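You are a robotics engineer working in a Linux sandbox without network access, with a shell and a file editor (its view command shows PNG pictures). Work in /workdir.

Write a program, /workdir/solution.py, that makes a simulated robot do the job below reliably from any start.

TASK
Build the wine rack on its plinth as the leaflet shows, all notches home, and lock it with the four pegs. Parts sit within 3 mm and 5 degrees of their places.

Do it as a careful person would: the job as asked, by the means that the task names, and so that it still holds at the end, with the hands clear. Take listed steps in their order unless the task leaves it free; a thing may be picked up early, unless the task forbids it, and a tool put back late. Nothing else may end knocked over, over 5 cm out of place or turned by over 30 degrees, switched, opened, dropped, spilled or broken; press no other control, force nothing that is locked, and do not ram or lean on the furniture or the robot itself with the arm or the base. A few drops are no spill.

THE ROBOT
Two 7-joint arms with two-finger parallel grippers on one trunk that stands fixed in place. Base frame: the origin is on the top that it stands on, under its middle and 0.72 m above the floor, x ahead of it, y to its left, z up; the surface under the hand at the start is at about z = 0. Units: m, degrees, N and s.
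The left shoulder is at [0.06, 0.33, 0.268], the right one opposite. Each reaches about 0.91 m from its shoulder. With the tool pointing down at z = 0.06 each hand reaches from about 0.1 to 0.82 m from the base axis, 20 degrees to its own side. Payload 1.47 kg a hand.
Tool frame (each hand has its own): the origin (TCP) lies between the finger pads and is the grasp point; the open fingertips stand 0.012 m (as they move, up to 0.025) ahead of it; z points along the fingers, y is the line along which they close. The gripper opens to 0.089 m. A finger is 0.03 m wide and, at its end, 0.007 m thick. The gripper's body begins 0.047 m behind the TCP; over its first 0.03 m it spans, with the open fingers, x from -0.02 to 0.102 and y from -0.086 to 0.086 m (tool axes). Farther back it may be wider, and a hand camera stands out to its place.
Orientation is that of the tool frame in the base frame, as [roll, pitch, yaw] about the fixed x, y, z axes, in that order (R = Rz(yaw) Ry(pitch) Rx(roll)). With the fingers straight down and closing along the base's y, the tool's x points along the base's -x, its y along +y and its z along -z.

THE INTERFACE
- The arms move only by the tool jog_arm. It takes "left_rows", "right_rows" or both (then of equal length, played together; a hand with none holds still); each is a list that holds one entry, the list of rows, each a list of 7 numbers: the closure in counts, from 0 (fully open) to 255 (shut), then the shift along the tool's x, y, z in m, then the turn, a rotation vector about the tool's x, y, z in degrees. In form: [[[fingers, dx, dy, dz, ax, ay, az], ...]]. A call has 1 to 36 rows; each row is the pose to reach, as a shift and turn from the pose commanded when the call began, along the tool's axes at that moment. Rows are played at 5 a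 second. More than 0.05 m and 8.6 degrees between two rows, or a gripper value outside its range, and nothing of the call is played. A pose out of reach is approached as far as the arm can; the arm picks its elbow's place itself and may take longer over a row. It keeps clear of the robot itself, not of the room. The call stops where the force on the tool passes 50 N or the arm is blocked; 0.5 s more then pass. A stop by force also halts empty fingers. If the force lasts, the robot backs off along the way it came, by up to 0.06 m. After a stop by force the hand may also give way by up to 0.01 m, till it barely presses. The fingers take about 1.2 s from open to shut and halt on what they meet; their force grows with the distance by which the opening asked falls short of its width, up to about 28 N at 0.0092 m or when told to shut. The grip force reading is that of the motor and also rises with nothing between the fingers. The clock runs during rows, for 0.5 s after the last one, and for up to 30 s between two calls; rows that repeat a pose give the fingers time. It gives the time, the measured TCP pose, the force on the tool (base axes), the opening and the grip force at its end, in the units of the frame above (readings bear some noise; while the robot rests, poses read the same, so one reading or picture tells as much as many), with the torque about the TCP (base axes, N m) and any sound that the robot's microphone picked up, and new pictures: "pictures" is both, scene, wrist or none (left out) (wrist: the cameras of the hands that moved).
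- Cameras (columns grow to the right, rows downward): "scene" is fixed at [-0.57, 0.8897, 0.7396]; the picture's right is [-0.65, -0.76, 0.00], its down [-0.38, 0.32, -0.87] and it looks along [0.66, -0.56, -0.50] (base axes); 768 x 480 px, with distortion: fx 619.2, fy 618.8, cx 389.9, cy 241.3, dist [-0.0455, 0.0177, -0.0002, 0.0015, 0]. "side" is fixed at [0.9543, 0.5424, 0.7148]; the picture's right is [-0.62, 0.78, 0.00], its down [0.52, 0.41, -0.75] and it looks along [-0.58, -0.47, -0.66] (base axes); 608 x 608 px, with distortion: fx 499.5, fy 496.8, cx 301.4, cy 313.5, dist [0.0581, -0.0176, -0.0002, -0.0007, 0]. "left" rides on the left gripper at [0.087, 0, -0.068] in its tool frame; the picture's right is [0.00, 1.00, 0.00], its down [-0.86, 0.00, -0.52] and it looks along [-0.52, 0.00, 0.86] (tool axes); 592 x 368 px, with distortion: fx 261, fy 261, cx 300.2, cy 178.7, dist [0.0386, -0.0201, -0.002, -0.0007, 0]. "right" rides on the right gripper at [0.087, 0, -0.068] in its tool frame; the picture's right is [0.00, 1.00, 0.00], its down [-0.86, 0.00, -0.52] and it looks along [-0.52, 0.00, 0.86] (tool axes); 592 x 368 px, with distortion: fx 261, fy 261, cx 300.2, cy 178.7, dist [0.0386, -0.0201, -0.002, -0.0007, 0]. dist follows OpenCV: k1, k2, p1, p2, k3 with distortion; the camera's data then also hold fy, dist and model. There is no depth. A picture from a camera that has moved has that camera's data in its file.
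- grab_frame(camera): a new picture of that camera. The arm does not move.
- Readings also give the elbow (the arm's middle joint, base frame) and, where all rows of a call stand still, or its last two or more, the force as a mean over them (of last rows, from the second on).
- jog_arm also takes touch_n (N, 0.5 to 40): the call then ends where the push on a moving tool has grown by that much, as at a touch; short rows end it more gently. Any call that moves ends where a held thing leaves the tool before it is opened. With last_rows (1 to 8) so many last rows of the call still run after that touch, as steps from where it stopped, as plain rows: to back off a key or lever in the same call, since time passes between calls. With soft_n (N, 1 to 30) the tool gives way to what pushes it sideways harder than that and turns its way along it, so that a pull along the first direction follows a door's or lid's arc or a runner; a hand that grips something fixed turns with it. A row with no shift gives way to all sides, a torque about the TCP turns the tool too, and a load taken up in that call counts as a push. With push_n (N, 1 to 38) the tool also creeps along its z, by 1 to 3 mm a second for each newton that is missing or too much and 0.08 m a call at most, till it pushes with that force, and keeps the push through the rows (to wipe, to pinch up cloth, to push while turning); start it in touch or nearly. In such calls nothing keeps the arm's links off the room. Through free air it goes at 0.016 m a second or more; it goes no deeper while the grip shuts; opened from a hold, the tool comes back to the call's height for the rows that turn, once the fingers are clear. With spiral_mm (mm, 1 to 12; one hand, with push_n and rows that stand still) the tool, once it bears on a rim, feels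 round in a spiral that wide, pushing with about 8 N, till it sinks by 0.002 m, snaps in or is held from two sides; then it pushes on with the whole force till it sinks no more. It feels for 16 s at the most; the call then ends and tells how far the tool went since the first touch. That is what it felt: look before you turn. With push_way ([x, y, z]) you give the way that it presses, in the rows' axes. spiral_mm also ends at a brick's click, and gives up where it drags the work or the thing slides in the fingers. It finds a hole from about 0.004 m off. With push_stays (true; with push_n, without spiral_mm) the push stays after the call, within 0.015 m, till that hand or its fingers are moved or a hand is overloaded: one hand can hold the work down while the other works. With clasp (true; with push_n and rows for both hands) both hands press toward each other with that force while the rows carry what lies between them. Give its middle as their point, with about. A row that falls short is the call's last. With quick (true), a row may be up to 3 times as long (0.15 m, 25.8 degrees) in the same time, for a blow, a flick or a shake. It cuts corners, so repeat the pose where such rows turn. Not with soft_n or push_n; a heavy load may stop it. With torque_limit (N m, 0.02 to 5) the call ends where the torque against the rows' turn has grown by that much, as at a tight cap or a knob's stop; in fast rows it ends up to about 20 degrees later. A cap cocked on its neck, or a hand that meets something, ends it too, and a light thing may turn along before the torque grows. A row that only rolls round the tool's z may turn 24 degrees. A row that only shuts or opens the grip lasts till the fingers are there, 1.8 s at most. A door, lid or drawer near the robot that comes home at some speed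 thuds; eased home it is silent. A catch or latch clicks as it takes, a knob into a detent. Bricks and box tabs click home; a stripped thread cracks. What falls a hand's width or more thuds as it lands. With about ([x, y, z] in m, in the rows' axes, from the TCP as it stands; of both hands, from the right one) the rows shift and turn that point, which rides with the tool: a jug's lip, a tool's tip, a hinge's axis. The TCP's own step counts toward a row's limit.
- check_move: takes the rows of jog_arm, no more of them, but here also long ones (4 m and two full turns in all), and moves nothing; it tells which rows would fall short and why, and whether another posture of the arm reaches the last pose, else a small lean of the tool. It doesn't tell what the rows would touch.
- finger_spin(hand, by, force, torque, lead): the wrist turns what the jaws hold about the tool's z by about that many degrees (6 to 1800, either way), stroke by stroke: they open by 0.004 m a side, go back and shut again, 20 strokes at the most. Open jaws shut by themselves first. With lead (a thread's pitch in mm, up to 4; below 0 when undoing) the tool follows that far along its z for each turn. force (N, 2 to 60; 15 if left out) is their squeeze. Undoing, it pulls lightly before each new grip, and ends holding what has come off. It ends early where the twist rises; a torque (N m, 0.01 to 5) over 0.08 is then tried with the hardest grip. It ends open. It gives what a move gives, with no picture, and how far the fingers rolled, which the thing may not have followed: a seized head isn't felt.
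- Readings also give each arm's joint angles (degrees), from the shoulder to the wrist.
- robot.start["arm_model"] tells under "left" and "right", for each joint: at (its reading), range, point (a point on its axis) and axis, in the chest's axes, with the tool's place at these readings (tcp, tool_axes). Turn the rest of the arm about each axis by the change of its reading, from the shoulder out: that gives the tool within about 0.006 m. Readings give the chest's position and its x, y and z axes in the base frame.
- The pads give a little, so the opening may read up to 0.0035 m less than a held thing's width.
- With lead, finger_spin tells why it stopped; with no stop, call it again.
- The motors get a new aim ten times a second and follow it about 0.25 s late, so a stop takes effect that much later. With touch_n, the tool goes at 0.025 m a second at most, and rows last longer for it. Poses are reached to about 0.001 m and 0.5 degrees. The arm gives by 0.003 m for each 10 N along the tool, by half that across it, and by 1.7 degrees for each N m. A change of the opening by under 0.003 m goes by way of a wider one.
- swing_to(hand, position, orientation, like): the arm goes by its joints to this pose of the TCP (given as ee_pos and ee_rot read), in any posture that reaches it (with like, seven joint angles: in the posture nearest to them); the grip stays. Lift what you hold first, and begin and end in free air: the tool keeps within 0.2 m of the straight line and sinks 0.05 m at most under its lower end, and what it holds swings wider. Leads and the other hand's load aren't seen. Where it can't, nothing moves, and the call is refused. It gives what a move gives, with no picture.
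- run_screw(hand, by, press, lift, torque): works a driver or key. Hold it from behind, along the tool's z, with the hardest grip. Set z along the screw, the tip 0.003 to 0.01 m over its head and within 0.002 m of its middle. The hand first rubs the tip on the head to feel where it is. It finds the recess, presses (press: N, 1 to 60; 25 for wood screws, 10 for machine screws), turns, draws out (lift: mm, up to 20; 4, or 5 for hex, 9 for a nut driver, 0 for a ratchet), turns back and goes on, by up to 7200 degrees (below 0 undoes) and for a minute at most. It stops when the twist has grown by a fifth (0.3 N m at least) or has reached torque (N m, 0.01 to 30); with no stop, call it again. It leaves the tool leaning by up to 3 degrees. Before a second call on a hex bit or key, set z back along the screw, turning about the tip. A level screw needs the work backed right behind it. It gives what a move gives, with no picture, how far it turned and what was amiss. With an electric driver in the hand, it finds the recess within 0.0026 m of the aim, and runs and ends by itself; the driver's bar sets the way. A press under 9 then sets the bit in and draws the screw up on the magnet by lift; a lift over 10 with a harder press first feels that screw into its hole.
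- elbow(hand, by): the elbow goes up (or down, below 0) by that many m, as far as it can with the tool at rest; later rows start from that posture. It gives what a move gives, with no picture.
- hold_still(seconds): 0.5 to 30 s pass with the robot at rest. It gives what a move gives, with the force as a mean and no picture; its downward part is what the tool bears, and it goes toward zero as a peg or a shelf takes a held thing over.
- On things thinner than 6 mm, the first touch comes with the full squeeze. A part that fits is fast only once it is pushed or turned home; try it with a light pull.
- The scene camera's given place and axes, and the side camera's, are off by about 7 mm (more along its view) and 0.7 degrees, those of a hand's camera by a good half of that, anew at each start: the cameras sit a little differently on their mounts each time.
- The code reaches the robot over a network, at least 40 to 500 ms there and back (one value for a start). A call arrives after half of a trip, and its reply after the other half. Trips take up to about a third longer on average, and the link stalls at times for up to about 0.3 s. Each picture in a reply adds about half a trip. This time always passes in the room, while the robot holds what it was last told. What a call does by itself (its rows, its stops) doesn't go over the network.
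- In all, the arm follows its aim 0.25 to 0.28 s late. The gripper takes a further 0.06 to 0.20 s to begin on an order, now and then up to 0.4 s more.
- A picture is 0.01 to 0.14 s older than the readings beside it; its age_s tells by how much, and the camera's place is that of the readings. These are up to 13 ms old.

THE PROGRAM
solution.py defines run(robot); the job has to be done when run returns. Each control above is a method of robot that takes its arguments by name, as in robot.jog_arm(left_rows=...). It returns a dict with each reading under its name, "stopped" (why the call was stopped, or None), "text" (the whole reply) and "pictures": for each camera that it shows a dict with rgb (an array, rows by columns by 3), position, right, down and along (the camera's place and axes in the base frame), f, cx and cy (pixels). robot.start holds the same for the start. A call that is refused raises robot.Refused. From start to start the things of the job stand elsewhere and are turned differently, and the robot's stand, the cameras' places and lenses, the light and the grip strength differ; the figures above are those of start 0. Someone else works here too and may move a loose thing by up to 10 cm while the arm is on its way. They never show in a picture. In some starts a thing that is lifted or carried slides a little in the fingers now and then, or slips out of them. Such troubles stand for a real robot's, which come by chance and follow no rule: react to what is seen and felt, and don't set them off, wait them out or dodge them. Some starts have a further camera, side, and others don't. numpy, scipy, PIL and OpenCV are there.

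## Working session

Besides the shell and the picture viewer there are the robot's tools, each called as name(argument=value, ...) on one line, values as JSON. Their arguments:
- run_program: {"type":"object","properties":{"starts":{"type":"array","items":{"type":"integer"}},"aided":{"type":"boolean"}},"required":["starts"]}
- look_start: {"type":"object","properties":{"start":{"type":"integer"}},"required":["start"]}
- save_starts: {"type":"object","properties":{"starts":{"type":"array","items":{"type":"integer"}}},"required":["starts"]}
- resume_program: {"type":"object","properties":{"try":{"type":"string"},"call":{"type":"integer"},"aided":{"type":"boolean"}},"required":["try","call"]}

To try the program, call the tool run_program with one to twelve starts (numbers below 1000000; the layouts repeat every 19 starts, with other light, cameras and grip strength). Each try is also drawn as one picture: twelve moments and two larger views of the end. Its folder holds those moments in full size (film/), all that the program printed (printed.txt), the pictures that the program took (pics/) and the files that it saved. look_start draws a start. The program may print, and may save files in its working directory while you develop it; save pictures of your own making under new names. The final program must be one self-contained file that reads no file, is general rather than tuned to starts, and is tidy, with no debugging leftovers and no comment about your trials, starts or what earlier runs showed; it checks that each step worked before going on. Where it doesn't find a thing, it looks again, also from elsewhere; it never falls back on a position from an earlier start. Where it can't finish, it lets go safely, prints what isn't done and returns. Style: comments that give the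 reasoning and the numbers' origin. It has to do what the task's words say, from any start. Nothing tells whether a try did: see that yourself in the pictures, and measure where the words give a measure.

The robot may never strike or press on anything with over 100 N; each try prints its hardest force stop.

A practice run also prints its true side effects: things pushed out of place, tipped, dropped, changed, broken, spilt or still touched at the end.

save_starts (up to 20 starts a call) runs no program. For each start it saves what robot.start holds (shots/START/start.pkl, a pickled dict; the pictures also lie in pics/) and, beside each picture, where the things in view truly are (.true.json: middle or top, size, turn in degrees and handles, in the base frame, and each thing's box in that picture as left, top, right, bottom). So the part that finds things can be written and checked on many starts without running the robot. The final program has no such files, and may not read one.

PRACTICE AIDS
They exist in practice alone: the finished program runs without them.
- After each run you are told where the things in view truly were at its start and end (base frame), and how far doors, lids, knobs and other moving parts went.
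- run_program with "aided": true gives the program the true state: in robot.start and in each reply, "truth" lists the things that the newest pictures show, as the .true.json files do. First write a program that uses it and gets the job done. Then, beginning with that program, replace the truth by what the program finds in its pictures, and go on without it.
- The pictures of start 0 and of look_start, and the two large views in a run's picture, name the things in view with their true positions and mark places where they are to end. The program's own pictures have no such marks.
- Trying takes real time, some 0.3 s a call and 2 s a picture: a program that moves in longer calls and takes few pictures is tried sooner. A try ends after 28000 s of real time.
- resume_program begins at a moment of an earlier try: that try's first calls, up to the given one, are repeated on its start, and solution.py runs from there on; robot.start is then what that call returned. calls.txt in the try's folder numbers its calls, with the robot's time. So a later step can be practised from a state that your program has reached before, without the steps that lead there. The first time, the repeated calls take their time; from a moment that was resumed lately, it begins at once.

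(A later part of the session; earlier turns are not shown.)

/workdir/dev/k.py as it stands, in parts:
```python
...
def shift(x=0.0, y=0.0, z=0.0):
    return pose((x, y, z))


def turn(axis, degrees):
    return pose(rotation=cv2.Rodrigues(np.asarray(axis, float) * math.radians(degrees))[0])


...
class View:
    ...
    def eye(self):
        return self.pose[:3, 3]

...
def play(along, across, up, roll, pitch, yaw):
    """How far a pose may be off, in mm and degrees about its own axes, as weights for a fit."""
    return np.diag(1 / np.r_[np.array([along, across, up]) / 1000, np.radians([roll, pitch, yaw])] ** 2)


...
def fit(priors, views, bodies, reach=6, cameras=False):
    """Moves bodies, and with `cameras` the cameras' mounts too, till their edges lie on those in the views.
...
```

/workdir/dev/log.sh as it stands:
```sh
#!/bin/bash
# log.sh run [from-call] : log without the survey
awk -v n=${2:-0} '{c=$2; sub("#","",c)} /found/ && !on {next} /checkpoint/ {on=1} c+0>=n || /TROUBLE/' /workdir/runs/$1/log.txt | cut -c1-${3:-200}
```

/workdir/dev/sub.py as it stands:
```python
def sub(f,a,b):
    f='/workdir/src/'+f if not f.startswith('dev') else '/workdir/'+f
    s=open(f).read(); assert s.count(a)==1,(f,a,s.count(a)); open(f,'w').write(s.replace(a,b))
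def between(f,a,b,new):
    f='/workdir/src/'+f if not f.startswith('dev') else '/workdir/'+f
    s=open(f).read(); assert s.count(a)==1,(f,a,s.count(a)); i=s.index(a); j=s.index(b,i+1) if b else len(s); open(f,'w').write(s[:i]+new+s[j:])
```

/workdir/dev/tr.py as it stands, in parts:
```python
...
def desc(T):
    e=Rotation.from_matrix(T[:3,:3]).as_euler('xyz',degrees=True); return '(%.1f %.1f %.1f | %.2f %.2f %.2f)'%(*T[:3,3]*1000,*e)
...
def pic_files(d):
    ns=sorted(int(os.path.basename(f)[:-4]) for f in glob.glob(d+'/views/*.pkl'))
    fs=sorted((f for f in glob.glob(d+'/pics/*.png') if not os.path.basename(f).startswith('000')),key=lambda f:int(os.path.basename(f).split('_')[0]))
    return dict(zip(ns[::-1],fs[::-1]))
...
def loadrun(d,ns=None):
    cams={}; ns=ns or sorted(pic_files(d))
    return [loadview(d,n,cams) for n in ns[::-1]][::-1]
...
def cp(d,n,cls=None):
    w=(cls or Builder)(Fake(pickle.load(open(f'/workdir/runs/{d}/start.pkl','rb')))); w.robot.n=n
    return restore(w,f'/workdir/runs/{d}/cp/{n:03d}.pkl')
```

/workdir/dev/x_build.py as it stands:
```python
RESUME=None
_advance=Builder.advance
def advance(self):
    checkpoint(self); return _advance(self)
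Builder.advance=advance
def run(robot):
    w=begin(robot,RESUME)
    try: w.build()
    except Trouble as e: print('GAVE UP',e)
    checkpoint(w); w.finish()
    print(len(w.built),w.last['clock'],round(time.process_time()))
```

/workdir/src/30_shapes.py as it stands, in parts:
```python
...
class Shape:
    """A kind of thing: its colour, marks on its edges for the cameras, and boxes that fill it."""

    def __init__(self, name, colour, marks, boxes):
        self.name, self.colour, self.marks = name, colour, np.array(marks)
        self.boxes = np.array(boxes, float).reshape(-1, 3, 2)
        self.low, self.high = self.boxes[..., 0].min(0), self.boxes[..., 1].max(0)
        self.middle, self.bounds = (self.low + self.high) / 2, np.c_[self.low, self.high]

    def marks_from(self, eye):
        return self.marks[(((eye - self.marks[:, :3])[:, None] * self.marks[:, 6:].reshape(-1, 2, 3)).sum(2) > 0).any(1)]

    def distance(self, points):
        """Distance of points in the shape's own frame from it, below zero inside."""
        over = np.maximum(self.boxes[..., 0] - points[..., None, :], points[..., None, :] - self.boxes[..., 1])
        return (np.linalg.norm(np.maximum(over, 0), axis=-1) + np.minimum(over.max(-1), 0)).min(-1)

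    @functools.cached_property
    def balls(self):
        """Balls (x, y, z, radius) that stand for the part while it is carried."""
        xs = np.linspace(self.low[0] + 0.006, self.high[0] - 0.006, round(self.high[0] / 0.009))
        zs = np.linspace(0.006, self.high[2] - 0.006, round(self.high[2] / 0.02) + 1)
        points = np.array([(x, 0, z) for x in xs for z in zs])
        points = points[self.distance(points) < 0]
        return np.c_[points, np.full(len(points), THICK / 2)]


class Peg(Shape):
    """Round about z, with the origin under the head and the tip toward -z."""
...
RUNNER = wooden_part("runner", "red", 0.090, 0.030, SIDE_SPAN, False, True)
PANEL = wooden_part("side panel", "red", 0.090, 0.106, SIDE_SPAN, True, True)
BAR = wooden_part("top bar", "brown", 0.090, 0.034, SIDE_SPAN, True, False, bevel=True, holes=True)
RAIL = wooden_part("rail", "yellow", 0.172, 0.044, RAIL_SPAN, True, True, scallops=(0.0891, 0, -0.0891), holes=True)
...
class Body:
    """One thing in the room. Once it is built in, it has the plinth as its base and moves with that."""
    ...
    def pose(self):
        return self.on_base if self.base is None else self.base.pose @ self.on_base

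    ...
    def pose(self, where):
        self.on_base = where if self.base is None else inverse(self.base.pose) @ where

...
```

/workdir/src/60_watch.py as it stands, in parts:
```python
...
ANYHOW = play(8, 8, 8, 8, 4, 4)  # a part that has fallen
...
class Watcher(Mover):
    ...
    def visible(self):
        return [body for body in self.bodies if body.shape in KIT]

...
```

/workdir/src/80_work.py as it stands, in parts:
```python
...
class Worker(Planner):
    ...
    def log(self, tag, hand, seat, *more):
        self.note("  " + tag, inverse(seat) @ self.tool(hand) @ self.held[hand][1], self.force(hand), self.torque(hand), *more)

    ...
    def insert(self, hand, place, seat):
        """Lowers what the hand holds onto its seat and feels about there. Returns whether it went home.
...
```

```bash
cd /workdir && cat dev/t_tumble.py dev/vw.py dev/sim_plan.py dev/x_flat.py; grep -n "tumbled" runs/02*/log.txt runs/019*/log.txt | cut -c1-190 | head -60
```

```text
import sys,time; sys.path.insert(0,'/workdir/dev')
from tr import *
ims=[]
for run,n,lo,hi in (('018_start13',182,183,189),('018_start17',245,246,253),('018_start15',185,186,193)):
    w=cp(run,n); ns=[m for m in sorted(pic_files('runs/'+run)) if lo<=m<=hi][:3]; vs=loadrun('runs/'+run,ns)
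    sh=w.lost[0].shape; t=time.process_time()
    c=tumbled_candidates(sh,vs,w.bench.pose,(0.66,0.42),[b for b in w.bodies if b.shape.colour],w.random); print(run,ns,len(c),time.process_time()-t)
    res=[]
    for i,(T,s) in enumerate(c):
        b=Body(sh,T); m=fit({b:(T,play(8,8,8,8,4,4))},vs,w.visible(),9)[b]; res.append((m.share,b,'%d %s %.2f %s %.2f %d %.2f'%(i,desc(T),s,desc(b.pose),*m)))
    res.sort(key=lambda r:-r[0]); print(*[r[2] for r in res[:6]],sep='\n'); print(time.process_time()-t)
    b=res[0][1]
    ims+=[crop(v,b.middle,130,2,[b],w.visible()+[b]) for v in vs]
sheet(ims[:6],3)
import sys; sys.path.insert(0,'dev')
from tr import *
def views(run,ns,out='/workdir/v/a.png',cols=2,sc=1):
    vs=loadrun('runs/'+run,ns); ims=[]
    for v in vs:
        im=cv2.resize(v.rgb[...,::-1].copy(),None,fx=sc,fy=sc); cv2.putText(im,'#%d %s'%(v.n,v.hand),(4,14),0,0.5,(0,255,255),1); ims.append(im)
    return ims
if __name__=='__main__':
    ims=[]
    for run,lo,hi in (('018_start13',182,189),('018_start17',245,253),('018_start5',301,302)):
        ns=[n for n in pic_files('runs/'+run) if lo<=n<=hi]; ims+=views(run,sorted(ns))
    sheet(ims,3)
# dry run of the whole job with perfect execution: planning and routes only
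import sys,time; sys.path.insert(0,'/workdir/dev')
from tr import *
from tr import _P
class Dry(Builder):
    def setq(s,h,q):
        s.last[h+'_joint angles']=list(q); T=s.arms[h].forward(q)[0]
        s.last[h+'_ee_pos']=T[:3,3]; s.last[h+'_ee_rot']=Rotation.from_matrix(T[:3,:3]).as_euler('xyz',degrees=True)
    def slide(s,h,way,**k): s.setq(h,s.arms[h].posture(shift(*way)@s.tool(h),s.joints(h)))
    def follow(s,h,way): s.setq(h,way[-1])
    def take(s,p):
        s.last[p.hand+'_finger_gap']=p.grip.gap; s.go(p.hand,p.approach[0],then=[*p.approach,*p.lift]); s.setq(p.hand,p.lift[-1]); s.last[p.hand+'_finger_gap']=0.014
        s.held[p.hand]=p.body,inverse(p.grip.after); s.out.append('%s%s%.0f'%({PANEL:'P',RAIL:'R',RUNNER:'U',BAR:'B',PEG:'g'}[p.body.shape],p.hand[0],p.grip.cost))
    def drop(s,h,put):
        (abs(s.joints(h)-put.postures[0]).max()<1 or s.go(h,put.postures[0],then=put.postures)); s.setq(h,put.postures[-1]); s.last[h+'_finger_gap']=put.gap; b=s.held[h][0]; s.held[h]=None; return b
    def fit_in(s,h,place,put):
        s.go(h,put.postures[0],then=put.postures); b=s.held[h][0]; e=(b.shape.high[0]-0.02)*(b.shape is not PEG)
        ok=s.stand_by(h,apply(put.target,[(-e,0,place.entry+0.02),(e,0,place.entry+0.02)]),s.tool(h)[:3,1],put.postures)
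        if ok:
            eye=apply(s.tool(other(h))@s.cameras[other(h)].mount,np.zeros(3)); d=eye-put.target[:3,3]; s.out[-1]+='/%.0f,%.0f'%(np.linalg.norm(d)*100,math.degrees(math.acos(abs(unit(d)@s.tool(h)[:3,1]))))
        else: s.out[-1]+='/BLIND'
        b=s.drop(h,put); b.base,b.on_base=s.plinth,place.slot; s.built[place.number]=b
    def set_down(s,h,where,put):
        b=s.drop(h,put); b.pose=where; s.out[-1]+='>(%.2f,%.2f)'%tuple(b.middle[:2])
def dry(s):
    w=mover(s,Dry); w.robot.n=0; return restore(w,'/tmp/dry%d.pkl'%s)
def save(w,path):
    d={k:x for k,x in w.__dict__.items() if k not in SKIP}; d['last']={k:x for k,x in w.last.items() if k not in('pictures','arm_model')}
    with open(path,'wb') as f:
        p=_P(f); p.dump(d); i=0
        while i<len(p.objs): p.dump(p.objs[i].__dict__); i+=1
for s in map(int,sys.argv[1:] if __name__=='__main__' else []):
    w=mover(s,Dry); w.last=dict(w.last); w.bodies=lay(s); w.bench=w.all(BENCH)[0]; w.out=[]; t=time.process_time(); fails=0
    for h in HANDS: w.cameras[h]=cp('011_start3',51).cameras[h]
    for h in HANDS: w.setq(h,np.array([0,-20,0,110,0,90,0.]))
    while len(w.built)<18 and fails<3 and len(w.out)<40:
        t1=time.process_time()
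        if not fails: save(w,'/tmp/dry%d.pkl'%s)
        try: w.advance(); fails=0; w.shunned=[]
        except Trouble as e: w.out.append('[%s]'%e); fails+=1
        if time.process_time()-t1>8: w.out.append('{%.0fs}'%(time.process_time()-t1))
    print(s,len(w.built),'%.0fs'%(time.process_time()-t),' '.join(w.out),flush=True)
RESUME=None
def run(robot):
    w=begin(robot,RESUME); s=int(os.path.basename(os.getcwd()).split('start')[1]); rng=np.random.default_rng(s)
    def go_on(until):
        for i in range(14):
            if until(): return True
            checkpoint(w)
            try: w.advance()
            except Trouble as e: print('Setback',e)
    if s%19==10:
        go_on(lambda:len(w.built)>=2)
    for shape in [(PANEL,BAR),(RAIL,PANEL),(BAR,RAIL),(PANEL,RUNNER)][s%4]:
        try:
            pick=next(filter(None,(w.plan_pick(*o) for o in w.picks([b for b in w.loose(shape) if b.pose[2,3]>0.003]))))
            w.take(pick); h,b=pick.hand,pick.body
            def puts():
                for turns in list(itertools.islice(w.spots(b,b.middle),8))[::1]:
                    for t in rng.permutation(turns):
                        for a in (35,-35):
                            yield w.plan_put(h,w.held[h],shift(z=0.04)@t@turn(X,a),0.03)
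            w.go(h,next(filter(None,puts())).postures[2]); let_fall(w,h)
        except Trouble as e: print(e)
        ok=go_on(lambda:not w.lost and not any(w.held.values()) and not any(tumbled(x) for x in w.lying_about() if x.base is None))
        print(shape.name,ok,w.robot.n)
        if not ok: break
    checkpoint(w)
runs/020_start0/log.txt:35: 222.8 #116 tumbled side panel 40 0.907 0.759 618 0.680 (589.9 -68.0 106.1 | 179.99 0.00 -119.67)
runs/020_start0/log.txt:66: 281.2 #146 tumbled top bar 40 0.812 0.759 403 0.711 (455.6 -536.4 6.7 | 88.80 0.13 -33.32)
runs/020_start1/log.txt:35: 185.9 #108 tumbled rail 40 0.878 0.685 562 0.646 (399.8 735.9 6.3 | -88.87 0.10 -3.50)
runs/020_start1/log.txt:85: 303.0 #174 tumbled side panel 40 0.774 0.487 103 0.481 (815.0 491.0 92.8 | 61.52 6.07 -31.34)
runs/020_start1/log.txt:104: 303.0 #174 tumbled side panel 40 0.703 0.561 54 0.473 (842.5 385.6 146.5 | 121.72 -10.15 148.93)
runs/020_start1/log.txt:144: 328.6 #187 tumbled side panel 40 0.850 0.598 492 0.560 (190.5 619.2 7.0 | 90.59 -0.01 94.67)
runs/020_start10/log.txt:73: 320.4 #178 tumbled top bar 40 0.888 0.716 323 0.702 (131.3 12.0 6.2 | 90.13 0.12 -91.95)
runs/020_start7/log.txt:35: 181.0 #100 tumbled side panel 40 0.908 0.680 596 0.652 (353.6 82.0 6.4 | -90.03 0.05 86.81)
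runs/020_start7/log.txt:85: 317.1 #169 tumbled runner 40 0.856 0.772 388 0.726 (255.7 186.9 6.4 | 89.78 -0.01 103.03)
runs/021_start23/log.txt:51: 334.1 #167 tumbled runner 40 0.784 0.723 236 0.697 (94.1 -243.6 30.3 | 179.46 0.19 12.22)
runs/021_start23/log.txt:79: 416.9 #204 tumbled runner 10 0.797 0.729 297 0.672 (94.3 -244.0 0.2 | -0.91 -0.03 12.39)
runs/021_start23/log.txt:320: 979.4 #511 tumbled rail 40 0.910 0.800 738 0.747 (203.7 283.2 6.2 | 0.60 0.09 84.52)
runs/021_start31/log.txt:162: 444.9 #261 tumbled side panel 40 0.708 0.731 509 0.659 (443.6 387.0 111.5 | -179.88 0.00 -0.17)
```

```bash
cd /workdir && cat dev/tr.py; dev/log.sh 021_start23 100 170 | head -70
```

```text
# dev: truth bodies and logs
import json,glob,pickle,sys,numpy as np
sys.path.insert(0,'/workdir/dev')
import k
from k import *
SH={'dark top bar':BAR,'notched runner':RUNNER,'rack plinth':PLINTH,'scalloped rail':RAIL,'side panel':PANEL}
def things(s):
    seen={}
    for f in glob.glob(f'/workdir/shots/{s%19}/pics/*.true.json'):
        for t in json.load(open(f))['things']: seen[(t['name'],tuple(t['centre']))]=t
    return list(seen.values())
def truth(s):
    tr=things(s); out=[]
    for t in tr:
        if t['name'] in SH:
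            sh=SH[t['name']]; c=t['centre']; out.append(Body(sh,flat(c[0],c[1],c[2]-t['size'][2]/2,t['yaw'])))
    p=np.array([t['centre'] for t in tr if t['name']=='side panel']).mean(0); famB=[t['yaw'] for t in tr if t['name']=='side panel'][0]!=0
    T=flat(p[0],p[1],0,180*famB)@shift(-0.469,0.365,0)
    out+=[Body(BENCH,T@flat(0.336,-0.05,0,-90)),Body(LEAFLET,T@flat(0.526,0.3335,0,-90)),Body(BLOCK,T@flat(0.213,-0.05,0,90)),
      Body(HOLDERS[0],T@flat(0.329,0.34,0,0)),Body(HOLDERS[1],T@flat(0.279,-0.365,0,0)),Body(HOLDERS[2],T@flat(0.469,-0.365,0,90))]
    return out
class Fake:
    Refused=RuntimeError
    def __init__(s,start): s.start=start
def mover(s,cls=None): return (cls or Mover)(Fake(pickle.load(open(f'/workdir/shots/{s%19}/start.pkl','rb'))))
def load(s,files=None):
    m=mover(s); cams={h:Camera() for h in HANDS}; views=[]
    for f in files or [f'/workdir/runs/006_start{s}/log.pkl']:
      for l in pickle.load(open(f,'rb')):
        h,r,p=l[:3]; m.last=r; n=len(m.arm_balls[h][1])
        v=View(p,cams[h],m.tool(h),m.gap(h),np.vstack([m.fixed,m.balls_now(other(h)),m.balls_now(h)[:n-6]])); v.hand=h; v.tag=l[3] if len(l)>3 else ''; v.rgb=p['rgb']; views.append(v)
    for h in HANDS:
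        vs=[v for v in views if v.hand==h]
        if vs: cams[h].learn_table(vs)
    return m,cams,views
def show(v,bodies,sc=2,allb=None,mask=True):
    im=cv2.resize(v.rgb[...,::-1] if hasattr(v,'rgb') else (v.smooth>>8).astype(np.uint8)[...,::-1],None,fx=sc,fy=sc,interpolation=cv2.INTER_CUBIC)
    if mask:
        cs=cv2.findContours(cv2.resize(v.clear,None,fx=sc,fy=sc,interpolation=0),cv2.RETR_LIST,cv2.CHAIN_APPROX_NONE)[0]; cv2.drawContours(im,cs,-1,(255,100,0),1)
    for b in bodies:
        o=Outline(v,b,allb or bodies)
        if len(o.marks)<1: continue
        o.measure(3); w,sure=o.wanted(np.zeros(12),0.7)
        for p,s_ in zip(v.project(o.marks[:,:3],b.pose)[0],sure):
            cv2.circle(im,tuple(int(x) for x in ((p+0.5)*sc-0.5)*16),12 if sc<3 else 20,(0,255,0) if s_>0.5 else (255,0,255),-1,cv2.LINE_AA,4)
    return im
def sheet(ims,cols,out='/workdir/v/a.png'):
    h=max(i.shape[0] for i in ims); w=max(i.shape[1] for i in ims)
    ims=[cv2.copyMakeBorder(i,0,h-i.shape[0],0,w-i.shape[1],0) for i in ims]
    while len(ims)%cols: ims.append(ims[0]*0)
    cv2.imwrite(out,np.vstack([np.hstack(ims[k:k+cols]) for k in range(0,len(ims),cols)]))
def desc(T):
    e=Rotation.from_matrix(T[:3,:3]).as_euler('xyz',degrees=True); return '(%.1f %.1f %.1f | %.2f %.2f %.2f)'%(*T[:3,3]*1000,*e)
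def orth(v,T,ur,vr,s=4,grid=10,gain=1.0,gam=1.0):
    U,V=np.meshgrid(np.arange(ur[0],ur[1],1/s),np.arange(vr[1],vr[0],-1/s))
    q=v.project(np.stack([U,V,0*U],-1)/1000,T)[0].astype(np.float32)
    im=cv2.remap((v.rgb if hasattr(v,'rgb') else (v.smooth>>8).astype(np.uint8))[...,::-1].copy(),q[...,0],q[...,1],cv2.INTER_CUBIC)
    im=np.clip(255*(im/255.*gain)**gam,0,255).astype(np.uint8); ov=im.copy()
    for a in range(int(np.ceil(ur[0]/grid))*grid,ur[1],grid):
        x=int(round((a-ur[0])*s));cv2.line(ov,(x,0),(x,9999),(255,255,0),1);cv2.putText(im,str(a),(x+2,10),0,0.35,(255,255,255),1)
    for a in range(int(np.ceil(vr[0]/grid))*grid,vr[1],grid):
        y=int(round((vr[1]-a)*s));cv2.line(ov,(0,y),(9999,y),(255,255,0),1);cv2.putText(im,str(a),(2,y-2),0,0.35,(255,255,255),1)
    return cv2.addWeighted(im,0.8,ov,0.2,0)
def load0():
    m,cams,views=load(0,['runs/006_start0/log.pkl','runs/003_start0/log.pkl','runs/004_start0/log.pkl']); B=truth(0)
    P,E=pickle.load(open('/workdir/dev/fit0.pkl','rb'))
    for b,(n,T) in zip(B,P): b.pose=T
    for h in HANDS: cams[h].error=E[h]
    return m,cams,views,B
def edge_errors(pairs,shapes,far=0.3):
    # pairs: (view, bodies)
    acc={}
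    for v,B in pairs:
        for b in B:
            if b.shape not in shapes: continue
            o=Outline(v,b,B)
            if len(o.marks)<4: continue
            o.measure(3); w,sure=o.wanted(np.zeros(12),1.5)
            for mk,r,wi,si in zip(o.marks,o.rows,w,sure):
                if np.linalg.norm(apply(b.pose,mk[:3])-v.eye)>far or si<0.4: continue
                p=mk[:3].copy(); d=mk[3:6]; sg=np.where(p<0,-1,1); sg[2]=1
                p=p*sg; d=d*sg; ax=np.argmax(abs(d))
                key=(b.shape.name,'xyz'[ax] if abs(d[ax])>0.999 else 'o',*[(int(round(p[i]*1e3)) if i!=ax else -1) if abs(d[ax])>0.999 else int(round(p[i]*100))*10 for i in range(3)])
                acc.setdefault(key,[]).append(np.r_[r[:3]*sg/1000,wi])
    for key in sorted(acc):
        A=np.array(acc[key])
        if len(A)<12: continue
        N=A[:,:3].T@A[:,:3]+np.eye(3)*0.02*len(A); x=np.linalg.solve(N,A[:,:3].T@A[:,3])
        print(key,len(A),x.round(2),'rms %.2f'%np.std(A[:,3]-A[:,:3]@x))
SHAPES={s.name:s for s in list(KIT)+[BENCH]}
def lay(s): return [Body(SHAPES[n],T) for n,T in pickle.load(open(f'/workdir/dev/lay/{s%19}.pkl','rb'))]
import functools,os
@functools.lru_cache
def pic_files(d):
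    ns=sorted(int(os.path.basename(f)[:-4]) for f in glob.glob(d+'/views/*.pkl'))
    fs=sorted((f for f in glob.glob(d+'/pics/*.png') if not os.path.basename(f).startswith('000')),key=lambda f:int(os.path.basename(f).split('_')[0]))
    return dict(zip(ns[::-1],fs[::-1]))
def loadview(d,n,cams=None):
    import os
    x=pickle.load(open(f'{d}/views/{n:03d}.pkl','rb')); v=View.__new__(View); v.__dict__.update({k:y for k,y in x.items() if k!='clear'})
    f=pic_files(d)[n]; v.rgb=cv2.imread(f)[...,::-1].copy()
    v.smooth=cv2.GaussianBlur(v.rgb.astype(np.uint16)*256,(0,0),0.7); v._cells=None
    v.free=cv2.imdecode(x['free'],0) if 'free' in x else 255*np.unpackbits(x['clear'])[:v.rgb.shape[0]*v.rgb.shape[1]].reshape(v.rgb.shape[:2])
    if cams is not None and v.hand in cams: v.camera=cams[v.hand]
    else:
        v.camera=Camera(); v.camera.error,v.camera.table,m=x['cam']; v.camera.given=[m]; v.camera.known=True
        if cams is not None: cams[v.hand]=v.camera
    v.B=[Body(SHAPES[n_],T) for n_,T in x['bodies']]
    return v
def loadrun(d,ns=None):
    cams={}; ns=ns or sorted(pic_files(d))
    return [loadview(d,n,cams) for n in ns[::-1]][::-1]
def crop(v,p,half=40,sc=4,bodies=(),allb=None):
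    im=show(v,bodies,sc,allb,mask=False); c=v.project(np.array([p]))[0][0]*sc
    im=cv2.getRectSubPix(im,(2*half*sc,2*half*sc),tuple(map(float,c))); cv2.putText(im,'#%s'%getattr(v,'n',''),(4,14),0,0.5,(0,255,255),1); return im

def top(B,S=260,x0=-0.15,y0=0.85,W=1.7,H=1.25):
    im=np.full((int(H*S),int(W*S),3),255,np.uint8)
    px=lambda p:np.c_[(y0-p[:,1])*S,(H+x0-p[:,0])*S]
    col={'yellow':(40,190,230),'red':(40,60,200),'brown':(40,60,90),'grey':(150,150,150),'white':(230,210,190),'table':(215,230,240)}
    for b in sorted(B,key=lambda b:(b.shape is not BENCH,b.shape.colour!='grey',b.shape is not PLINTH,b.shape is PEG)):
        for i,c in enumerate(apply(b.pose,box_corners(b.shape.boxes))):
            cc=col[b.shape.colour] if b.shape is not PEG else (255,0,0)
            if b.shape is BENCH and i: cc=(120,200,120)
            if b.shape is BENCH and i==3: continue
            cv2.fillConvexPoly(im,cv2.convexHull((px(c)*16).astype(np.int32)),cc,cv2.LINE_AA,4)
    for y in (.33,-.33):
        c=tuple(px(np.array([[.06,y]]))[0].astype(int).tolist()); cv2.circle(im,c,int(.055*S),(0,0,0),-1); cv2.circle(im,c,int(.71*S),(0,0,0),1)
    cv2.circle(im,tuple(px(np.array([[0,0.]]))[0].astype(int).tolist()),int(.06*S),(0,0,0),-1)
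    return im

class _P(pickle.Pickler):
    def __init__(s,f): super().__init__(f); s.objs=[]
    def persistent_id(s,o):
        if isinstance(o,Shape): return ('s',o.name)
        if isinstance(o,Place): return ('p',o.number)
        if isinstance(o,(Body,Camera)):
            if not any(o is x for x in s.objs): s.objs.append(o)
            return (type(o).__name__,[o is x for x in s.objs].index(True))
class _U(pickle.Unpickler):
    def __init__(s,f): super().__init__(f); s.objs={}
    def persistent_load(s,p):
        if p[0]=='s': return SHAPES[p[1]]
        if p[0]=='p': return PLACES[p[1]]
        c=globals()[p[0]]; return s.objs.setdefault(p[1],c.__new__(c))
SKIP=('robot','arms','arm_balls','fixed','views','last')
def checkpoint(w):
    os.makedirs('cp',exist_ok=True)
    d={k:x for k,x in w.__dict__.items() if k not in SKIP}; d['last']={k:x for k,x in w.last.items() if k not in('pictures','arm_model')}
    with open('cp/%03d.pkl'%w.robot.n,'wb') as f:
        p=_P(f); p.dump(d); i=0
        while i<len(p.objs): p.dump(p.objs[i].__dict__); i+=1
    w.note('== checkpoint',len(w.built),'cpu',round(time.process_time()))
def restore(w,path):
    with open(path,'rb') as f:
        u=_U(f); d=u.load(); i=0
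        while i<len(u.objs): x=u.load(); u.objs[i].__dict__.update(x); i+=1
    w.__dict__.update(d); w.views=[]; return w

def cp(d,n,cls=None):
    w=(cls or Builder)(Fake(pickle.load(open(f'/workdir/runs/{d}/start.pkl','rb')))); w.robot.n=n
    return restore(w,f'/workdir/runs/{d}/cp/{n:03d}.pkl')
 196.9 #102 == checkpoint 0 cpu 29
 196.9 #102 take right runner at (0.476, -0.528, 0.015) 1.500 (0.0 0.0 35.1 | 180.00 0.00 0.00) 0.030 (475.6 -528.6 0.4 | -1.02 0.08 -17.36)
 214.1 #107   measure runner 0.756 75 0.540 (-0.1 0.3 -0.4 | 0.07 -0.18 0.06)
 215.8 #109   measure runner 0.753 149 0.587 (-0.0 -0.0 -0.4 | 0.08 0.18 -0.02)
 220.1 #111   down None (1.1 0.3 0.2 | -0.13 -0.02 0.08) [-0.8 -1.1 -0.8]
 221.9 #112   shut 0.014 23.800 (0.9 0.1 -0.0 | 0.17 -0.02 0.08) [0.3 0.2 0.6]
 223.4 #113   lift None 0.014 [-0.2 -0.7 -0.4] -0.035
 226.0 #114   lift None 0.014 [-0.9  0.3 -0.3] 0.012
 226.0 #114 == checkpoint 0 cpu 30
 226.0 #114 fit right runner (148.0 0.0 13.0 | 0.00 0.00 90.00) [ 21.6141  29.806    0.     101.112    0.0715  49.1715 -40.3997]
 240.2 #119   watched True [  71.6   38.9   -0.4   95.9  -71.4   71.3 -149.4]
 240.2 #121   measure plinth 0.790 68 0.756 (-0.5 0.1 0.3 | -0.09 0.10 0.08)
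 240.2 #121   measure runner 0.705 92 0.658 (-0.5 -0.1 0.0 | -0.07 -0.04 0.04)
 240.2 #121   measure runner 0.680 134 0.616 (-0.1 -0.4 -0.1 | -0.08 0.06 -0.16)
 240.2 #121   in hand (-0.9 0.0 35.1 | 180.00 0.02 0.00) (-1.5 0.5 35.2 | 179.85 0.00 0.12)
 244.9 #124   creep (0.5 0.7 9.8 | 0.15 0.10 -0.06) [ 0.   0.  -0.5] [-0.02  0.03  0.  ]
 247.7 #125   sink (-0.0 -0.2 0.2 | 0.15 0.10 -0.16) [-0.5  0.5  0.7] [ 0.03  0.04 -0.02] True
 251.6 #129   measure plinth 0.738 203 0.698 (-0.1 0.1 0.1 | -0.03 0.02 -0.17)
 251.6 #129   measure runner 0.720 151 0.614 (-0.2 -0.2 -0.1 | -0.26 -0.00 0.14)
 251.6 #129 == checkpoint 1 cpu 33
 251.6 #129 take right runner at (0.094, -0.244, 0.015) 10.544 (-1.3 2.6 38.9 | 167.70 35.37 -7.19) 0.033 (94.2 -243.5 0.0 | 0.19 -0.23 12.10)
 273.1 #135   measure runner 0.733 45 0.514 (0.6 0.3 -0.0 | 0.02 0.36 0.23)
 274.8 #137   measure runner 0.738 90 0.549 (-0.3 -0.2 -0.2 | 0.03 0.11 0.01)
 277.1 #138   down out of reach (-0.5 -0.3 -30.9 | 0.03 0.23 0.04) [-0.5 -0.4 -0.3]
       TROUBLE the fingers did not get to the runner at (0.095, -0.243, 0.015): out of reach
 277.1 #138 == checkpoint 1 cpu 44
 334.1 #167 tumbled runner 40 0.784 0.723 236 0.697 (94.1 -243.6 30.3 | 179.46 0.19 12.22)
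 334.1 #167 found runner at (0.094, -0.244, 0.015) 0.723 0.708 278
 334.1 #167   review plinth at (0.465, -0.049, 0.010) 0.669 278 0.611 (1.0 0.2 -0.4 | 0.16 -0.43 -0.10)
 334.1 #167   review side panel at (0.469, -0.289, 0.059) 0.702 115 0.662 (0.3 -0.7 0.1 | -0.15 -0.01 -0.53)
 334.1 #167   review side panel at (0.470, -0.392, 0.059) 0.686 84 0.646 (0.9 -0.2 0.0 | 0.03 -0.17 0.09)
 334.1 #167   review side panel at (0.470, -0.445, 0.059) 0.686 85 0.622 (0.9 -0.9 -0.0 | -0.09 -0.05 -0.12)
 334.1 #167   review side panel at (0.469, -0.340, 0.059) 0.615 143 0.576 (0.3 -0.2 0.1 | -0.08 -0.04 -0.37)
 334.1 #167   review rail at (0.434, 0.338, 0.027) 0.705 181 0.679 (0.9 -0.2 -0.1 | 0.07 0.04 0.05)
 334.1 #167   review rail at (0.392, 0.339, 0.027) 0.696 212 0.670 (0.0 0.1 -0.3 | 0.11 0.07 0.12)
 334.1 #167   review rail at (0.350, 0.338, 0.027) 0.722 229 0.683 (1.1 0.0 -0.3 | 0.05 -0.01 0.00)
 334.1 #167   review rail at (0.266, 0.339, 0.027) 0.707 125 0.637 (0.3 0.3 -0.3 | 0.05 -0.02 -0.10)
 334.1 #167   review rail at (0.308, 0.339, 0.027) 0.751 197 0.702 (0.1 0.2 -0.5 | 0.14 0.02 0.05)
 334.1 #167   review rail at (0.204, 0.283, 0.028) 0.711 143 0.656 (-0.2 -0.3 -0.3 | -0.16 0.08 -0.09)
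 334.1 #167   review top bar at (0.300, -0.366, 0.023) 0.733 292 0.710 (-0.1 0.5 -0.1 | 0.32 0.03 0.06)
 334.1 #167   review peg at (0.479, 0.171, 0.006) 0.651 83 0.587 (-0.2 0.3 -0.3 | 0.16 0.76 -0.09)
 334.1 #167   review peg at (0.156, 0.065, 0.007) 0.627 74 0.587 (0.6 -0.1 -1.4 | -0.01 0.75 -0.09)
 334.1 #167   review peg at (0.213, -0.361, 0.014) 0.780 192 0.678 (-0.3 0.1 -0.4 | -0.07 -0.31 0.04)
 334.1 #167   review peg at (0.133, -0.173, 0.007) 0.643 261 0.546 (0.3 -0.1 0.6 | -0.19 0.58 -0.06)
 334.1 #167   review top bar at (0.196, -0.497, 0.018) 0.742 225 0.638 (0.3 0.0 0.0 | -0.06 0.15 -0.20)
 334.1 #167   review runner at (0.094, -0.244, 0.015) 0.712 276 0.695 (-0.0 0.0 0.0 | -0.01 -0.01 -0.00)
 334.1 #167 == checkpoint 1 cpu 54
 334.1 #167 take right runner at (0.094, -0.244, 0.015) 19.399 (16.1 0.0 -2.8 | 0.00 -40.00 0.00) 0.028 (94.1 -243.6 30.3 | 179.36 0.17 12.24)
 356.0 #170   measure runner 0.782 61 0.563 (-2.3 -0.1 0.3 | 0.01 -0.13 -0.09)
 357.8 #172   measure runner 0.750 122 0.475 (-0.2 -0.1 0.3 | 0.10 -0.05 0.05)
 361.7 #174   down out of reach (0.1 1.1 -18.4 | 0.01 -0.05 0.03) [-0.2  0.2  0.4]
       TROUBLE the fingers did not get to the runner at (0.091, -0.244, 0.015): out of reach
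 361.7 #174 == checkpoint 1 cpu 67
       TROUBLE the right arm did not get to its posture: None
 416.9 #204 tumbled runner 10 0.797 0.729 297 0.672 (94.3 -244.0 0.2 | -0.91 -0.03 12.39)
 416.9 #204 found runner at (0.094, -0.244, 0.015) 0.729 0.726 308
 416.9 #204   review plinth at (0.465, -0.049, 0.010) 0.662 201 0.616 (0.3 0.3 0.2 | 0.20 0.03 0.08)
 416.9 #204   review side panel at (0.470, -0.288, 0.059) 0.707 106 0.671 (0.3 0.4 0.0 | 0.01 -0.13 0.23)
 416.9 #204   review side panel at (0.470, -0.392, 0.059) 0.676 81 0.623 (-0.3 0.1 -0.0 | -0.08 -0.03 -0.43)
 416.9 #204   review side panel at (0.470, -0.444, 0.059) 0.685 85 0.639 (0.3 0.4 -0.0 | -0.09 -0.08 0.09)
 416.9 #204   review side panel at (0.470, -0.340, 0.059) 0.631 136 0.576 (0.3 0.0 -0.1 | -0.04 -0.12 0.11)
 416.9 #204   review rail at (0.435, 0.339, 0.027) 0.663 71 0.651 (-1.3 1.6 -0.0 | 0.04 0.04 0.04)
 416.9 #204   review rail at (0.395, 0.338, 0.027) 0.695 65 0.667 (1.1 2.8 0.0 | 0.03 -0.05 -1.02)
 416.9 #204   review rail at (0.353, 0.337, 0.027) 0.637 63 0.620 (0.6 3.5 0.0 | -0.03 -0.01 -1.29)
 416.9 #204   review rail at (0.266, 0.339, 0.027) 0.683 53 0.663 (-0.6 -0.3 -0.0 | 0.03 0.07 0.45)
 416.9 #204   review rail at (0.309, 0.340, 0.027) 0.701 55 0.659 (-1.2 1.3 -0.0 | 0.04 0.08 -0.03)
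 416.9 #204   review rail at (0.207, 0.283, 0.028) 0.709 69 0.641 (0.9 -3.6 0.0 | -0.17 -0.22 -0.97)
 416.9 #204   review top bar at (0.301, -0.366, 0.023) 0.727 231 0.713 (-0.0 0.1 -0.2 | 0.10 0.09 -0.02)
 416.9 #204   review peg at (0.473, 0.171, 0.006) 0.630 43 0.581 (5.8 0.3 2.5 | 0.01 0.36 -0.05)
 416.9 #204   review peg at (0.156, 0.067, 0.007) 0.652 30 0.585 (-0.7 0.0 0.2 | -0.02 2.24 -0.26)
```

```bash
cd /workdir && python3 - <<'EOF'
import sys; sys.path.insert(0,'dev')
from sub import *
sub('30_shapes.py','''    @functools.cached_property
    def balls(self):
        """Balls (x, y, z, radius) that stand for the part while it is carried."""''','''    @functools.cached_property
    def telling(self):
        """The part with only those marks that tell its top from its bottom."""
        flipped = self.marks[:, :6] * (1, 1, -1, 1, 1, -1) + self.high[2] * np.eye(6)[2]
        near = np.linalg.norm(self.marks[:, None, :3] - flipped[:, :3], axis=-1) < 0.005
        alike = abs(self.marks[:, 3:6] @ flipped[:, 3:].T) > 0.9
        return Shape(self.name, self.colour, self.marks[~(near & alike).any(1)], self.boxes)

    @functools.cached_property
    def balls(self):
        """Balls (x, y, z, radius) that stand for the part while it is carried."""''')
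EOF
dev/build.sh dev/x_common.py dev/x_build.py
cat > dev/t_flip.py <<'EOF'
import sys,time; sys.path.insert(0,'/workdir/dev')
from tr import *
import re
def und(s):
    v=[float(x) for x in re.findall(r'-?\d+\.\d+',s)]; return pose(np.array(v[:3])/1000,Rotation.from_euler('xyz',v[3:],degrees=True).as_matrix())
for sh in (RUNNER,BAR,RAIL,PANEL): print(sh.name,len(sh.marks),len(sh.telling.marks) if sh is not PANEL else '')
for f in sorted(glob.glob('runs/02*/log.txt')):
    run=f.split('/')[1]; last=0
    for l in open(f):
        if 'checkpoint' in l: last=int(l.split()[1][1:])
        if 'tumbled' in l and 'panel' not in l:
            n=int(l.split()[1][1:]); T=und(l[l.index('('):]); w=cp(run,last); sh=w.lost[0].shape
            ns=[m for m in sorted(pic_files('runs/'+run)) if last<m<=n]; vs=loadrun('runs/'+run,ns); out=[]
            for t in (T,T@shift(z=sh.high[2])@turn(X,180)):
                b=Body(sh,t); m=fit({b:(t,ANYHOW)},vs,w.visible(),4)[b]
                c=Body(sh.telling,t); m2=fit({c:(t,play(1,.1,.1,.1,.1,.1))},vs,w.visible(),3)[c]
                out.append('all %.2f %d | tell %.2f %d'%(m.share,m.count,m2.share,m2.count))
            print(run,n,sh.name,len(vs),desc(T),out)
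EOF
python3 dev/t_flip.py
```

```text
runner 156 56
top bar 178 98
rail 340 140
side panel 232 
020_start0 146 top bar 4 (455.6 -536.4 6.7 | 88.80 0.13 -33.32) ['all 0.75 378 | tell 0.72 186', 'all 0.49 385 | tell 0.22 190']
020_start1 108 rail 4 (399.8 735.9 6.3 | -88.87 0.10 -3.50) ['all 0.69 536 | tell 0.69 229', 'all 0.38 650 | tell 0.15 326']
020_start10 178 top bar 5 (131.3 12.0 6.2 | 90.13 0.12 -91.95) ['all 0.72 321 | tell 0.70 166', 'all 0.46 344 | tell 0.21 181']
020_start7 169 runner 5 (255.7 186.9 6.4 | 89.78 -0.01 103.03) ['all 0.77 387 | tell 0.71 126', 'all 0.59 392 | tell 0.20 133']
021_start23 167 runner 5 (94.1 -243.6 30.3 | 179.46 0.19 12.22) ['all 0.71 275 | tell 0.37 53', 'all 0.74 369 | tell 0.66 133']
021_start23 204 runner 4 (94.3 -244.0 0.2 | -0.91 -0.03 12.39) ['all 0.73 308 | tell 0.64 120', 'all 0.71 231 | tell 0.40 47']
021_start23 511 rail 5 (203.7 283.2 6.2 | 0.60 0.09 84.52) ['all 0.80 738 | tell 0.82 366', 'all 0.59 571 | tell 0.38 248']
```

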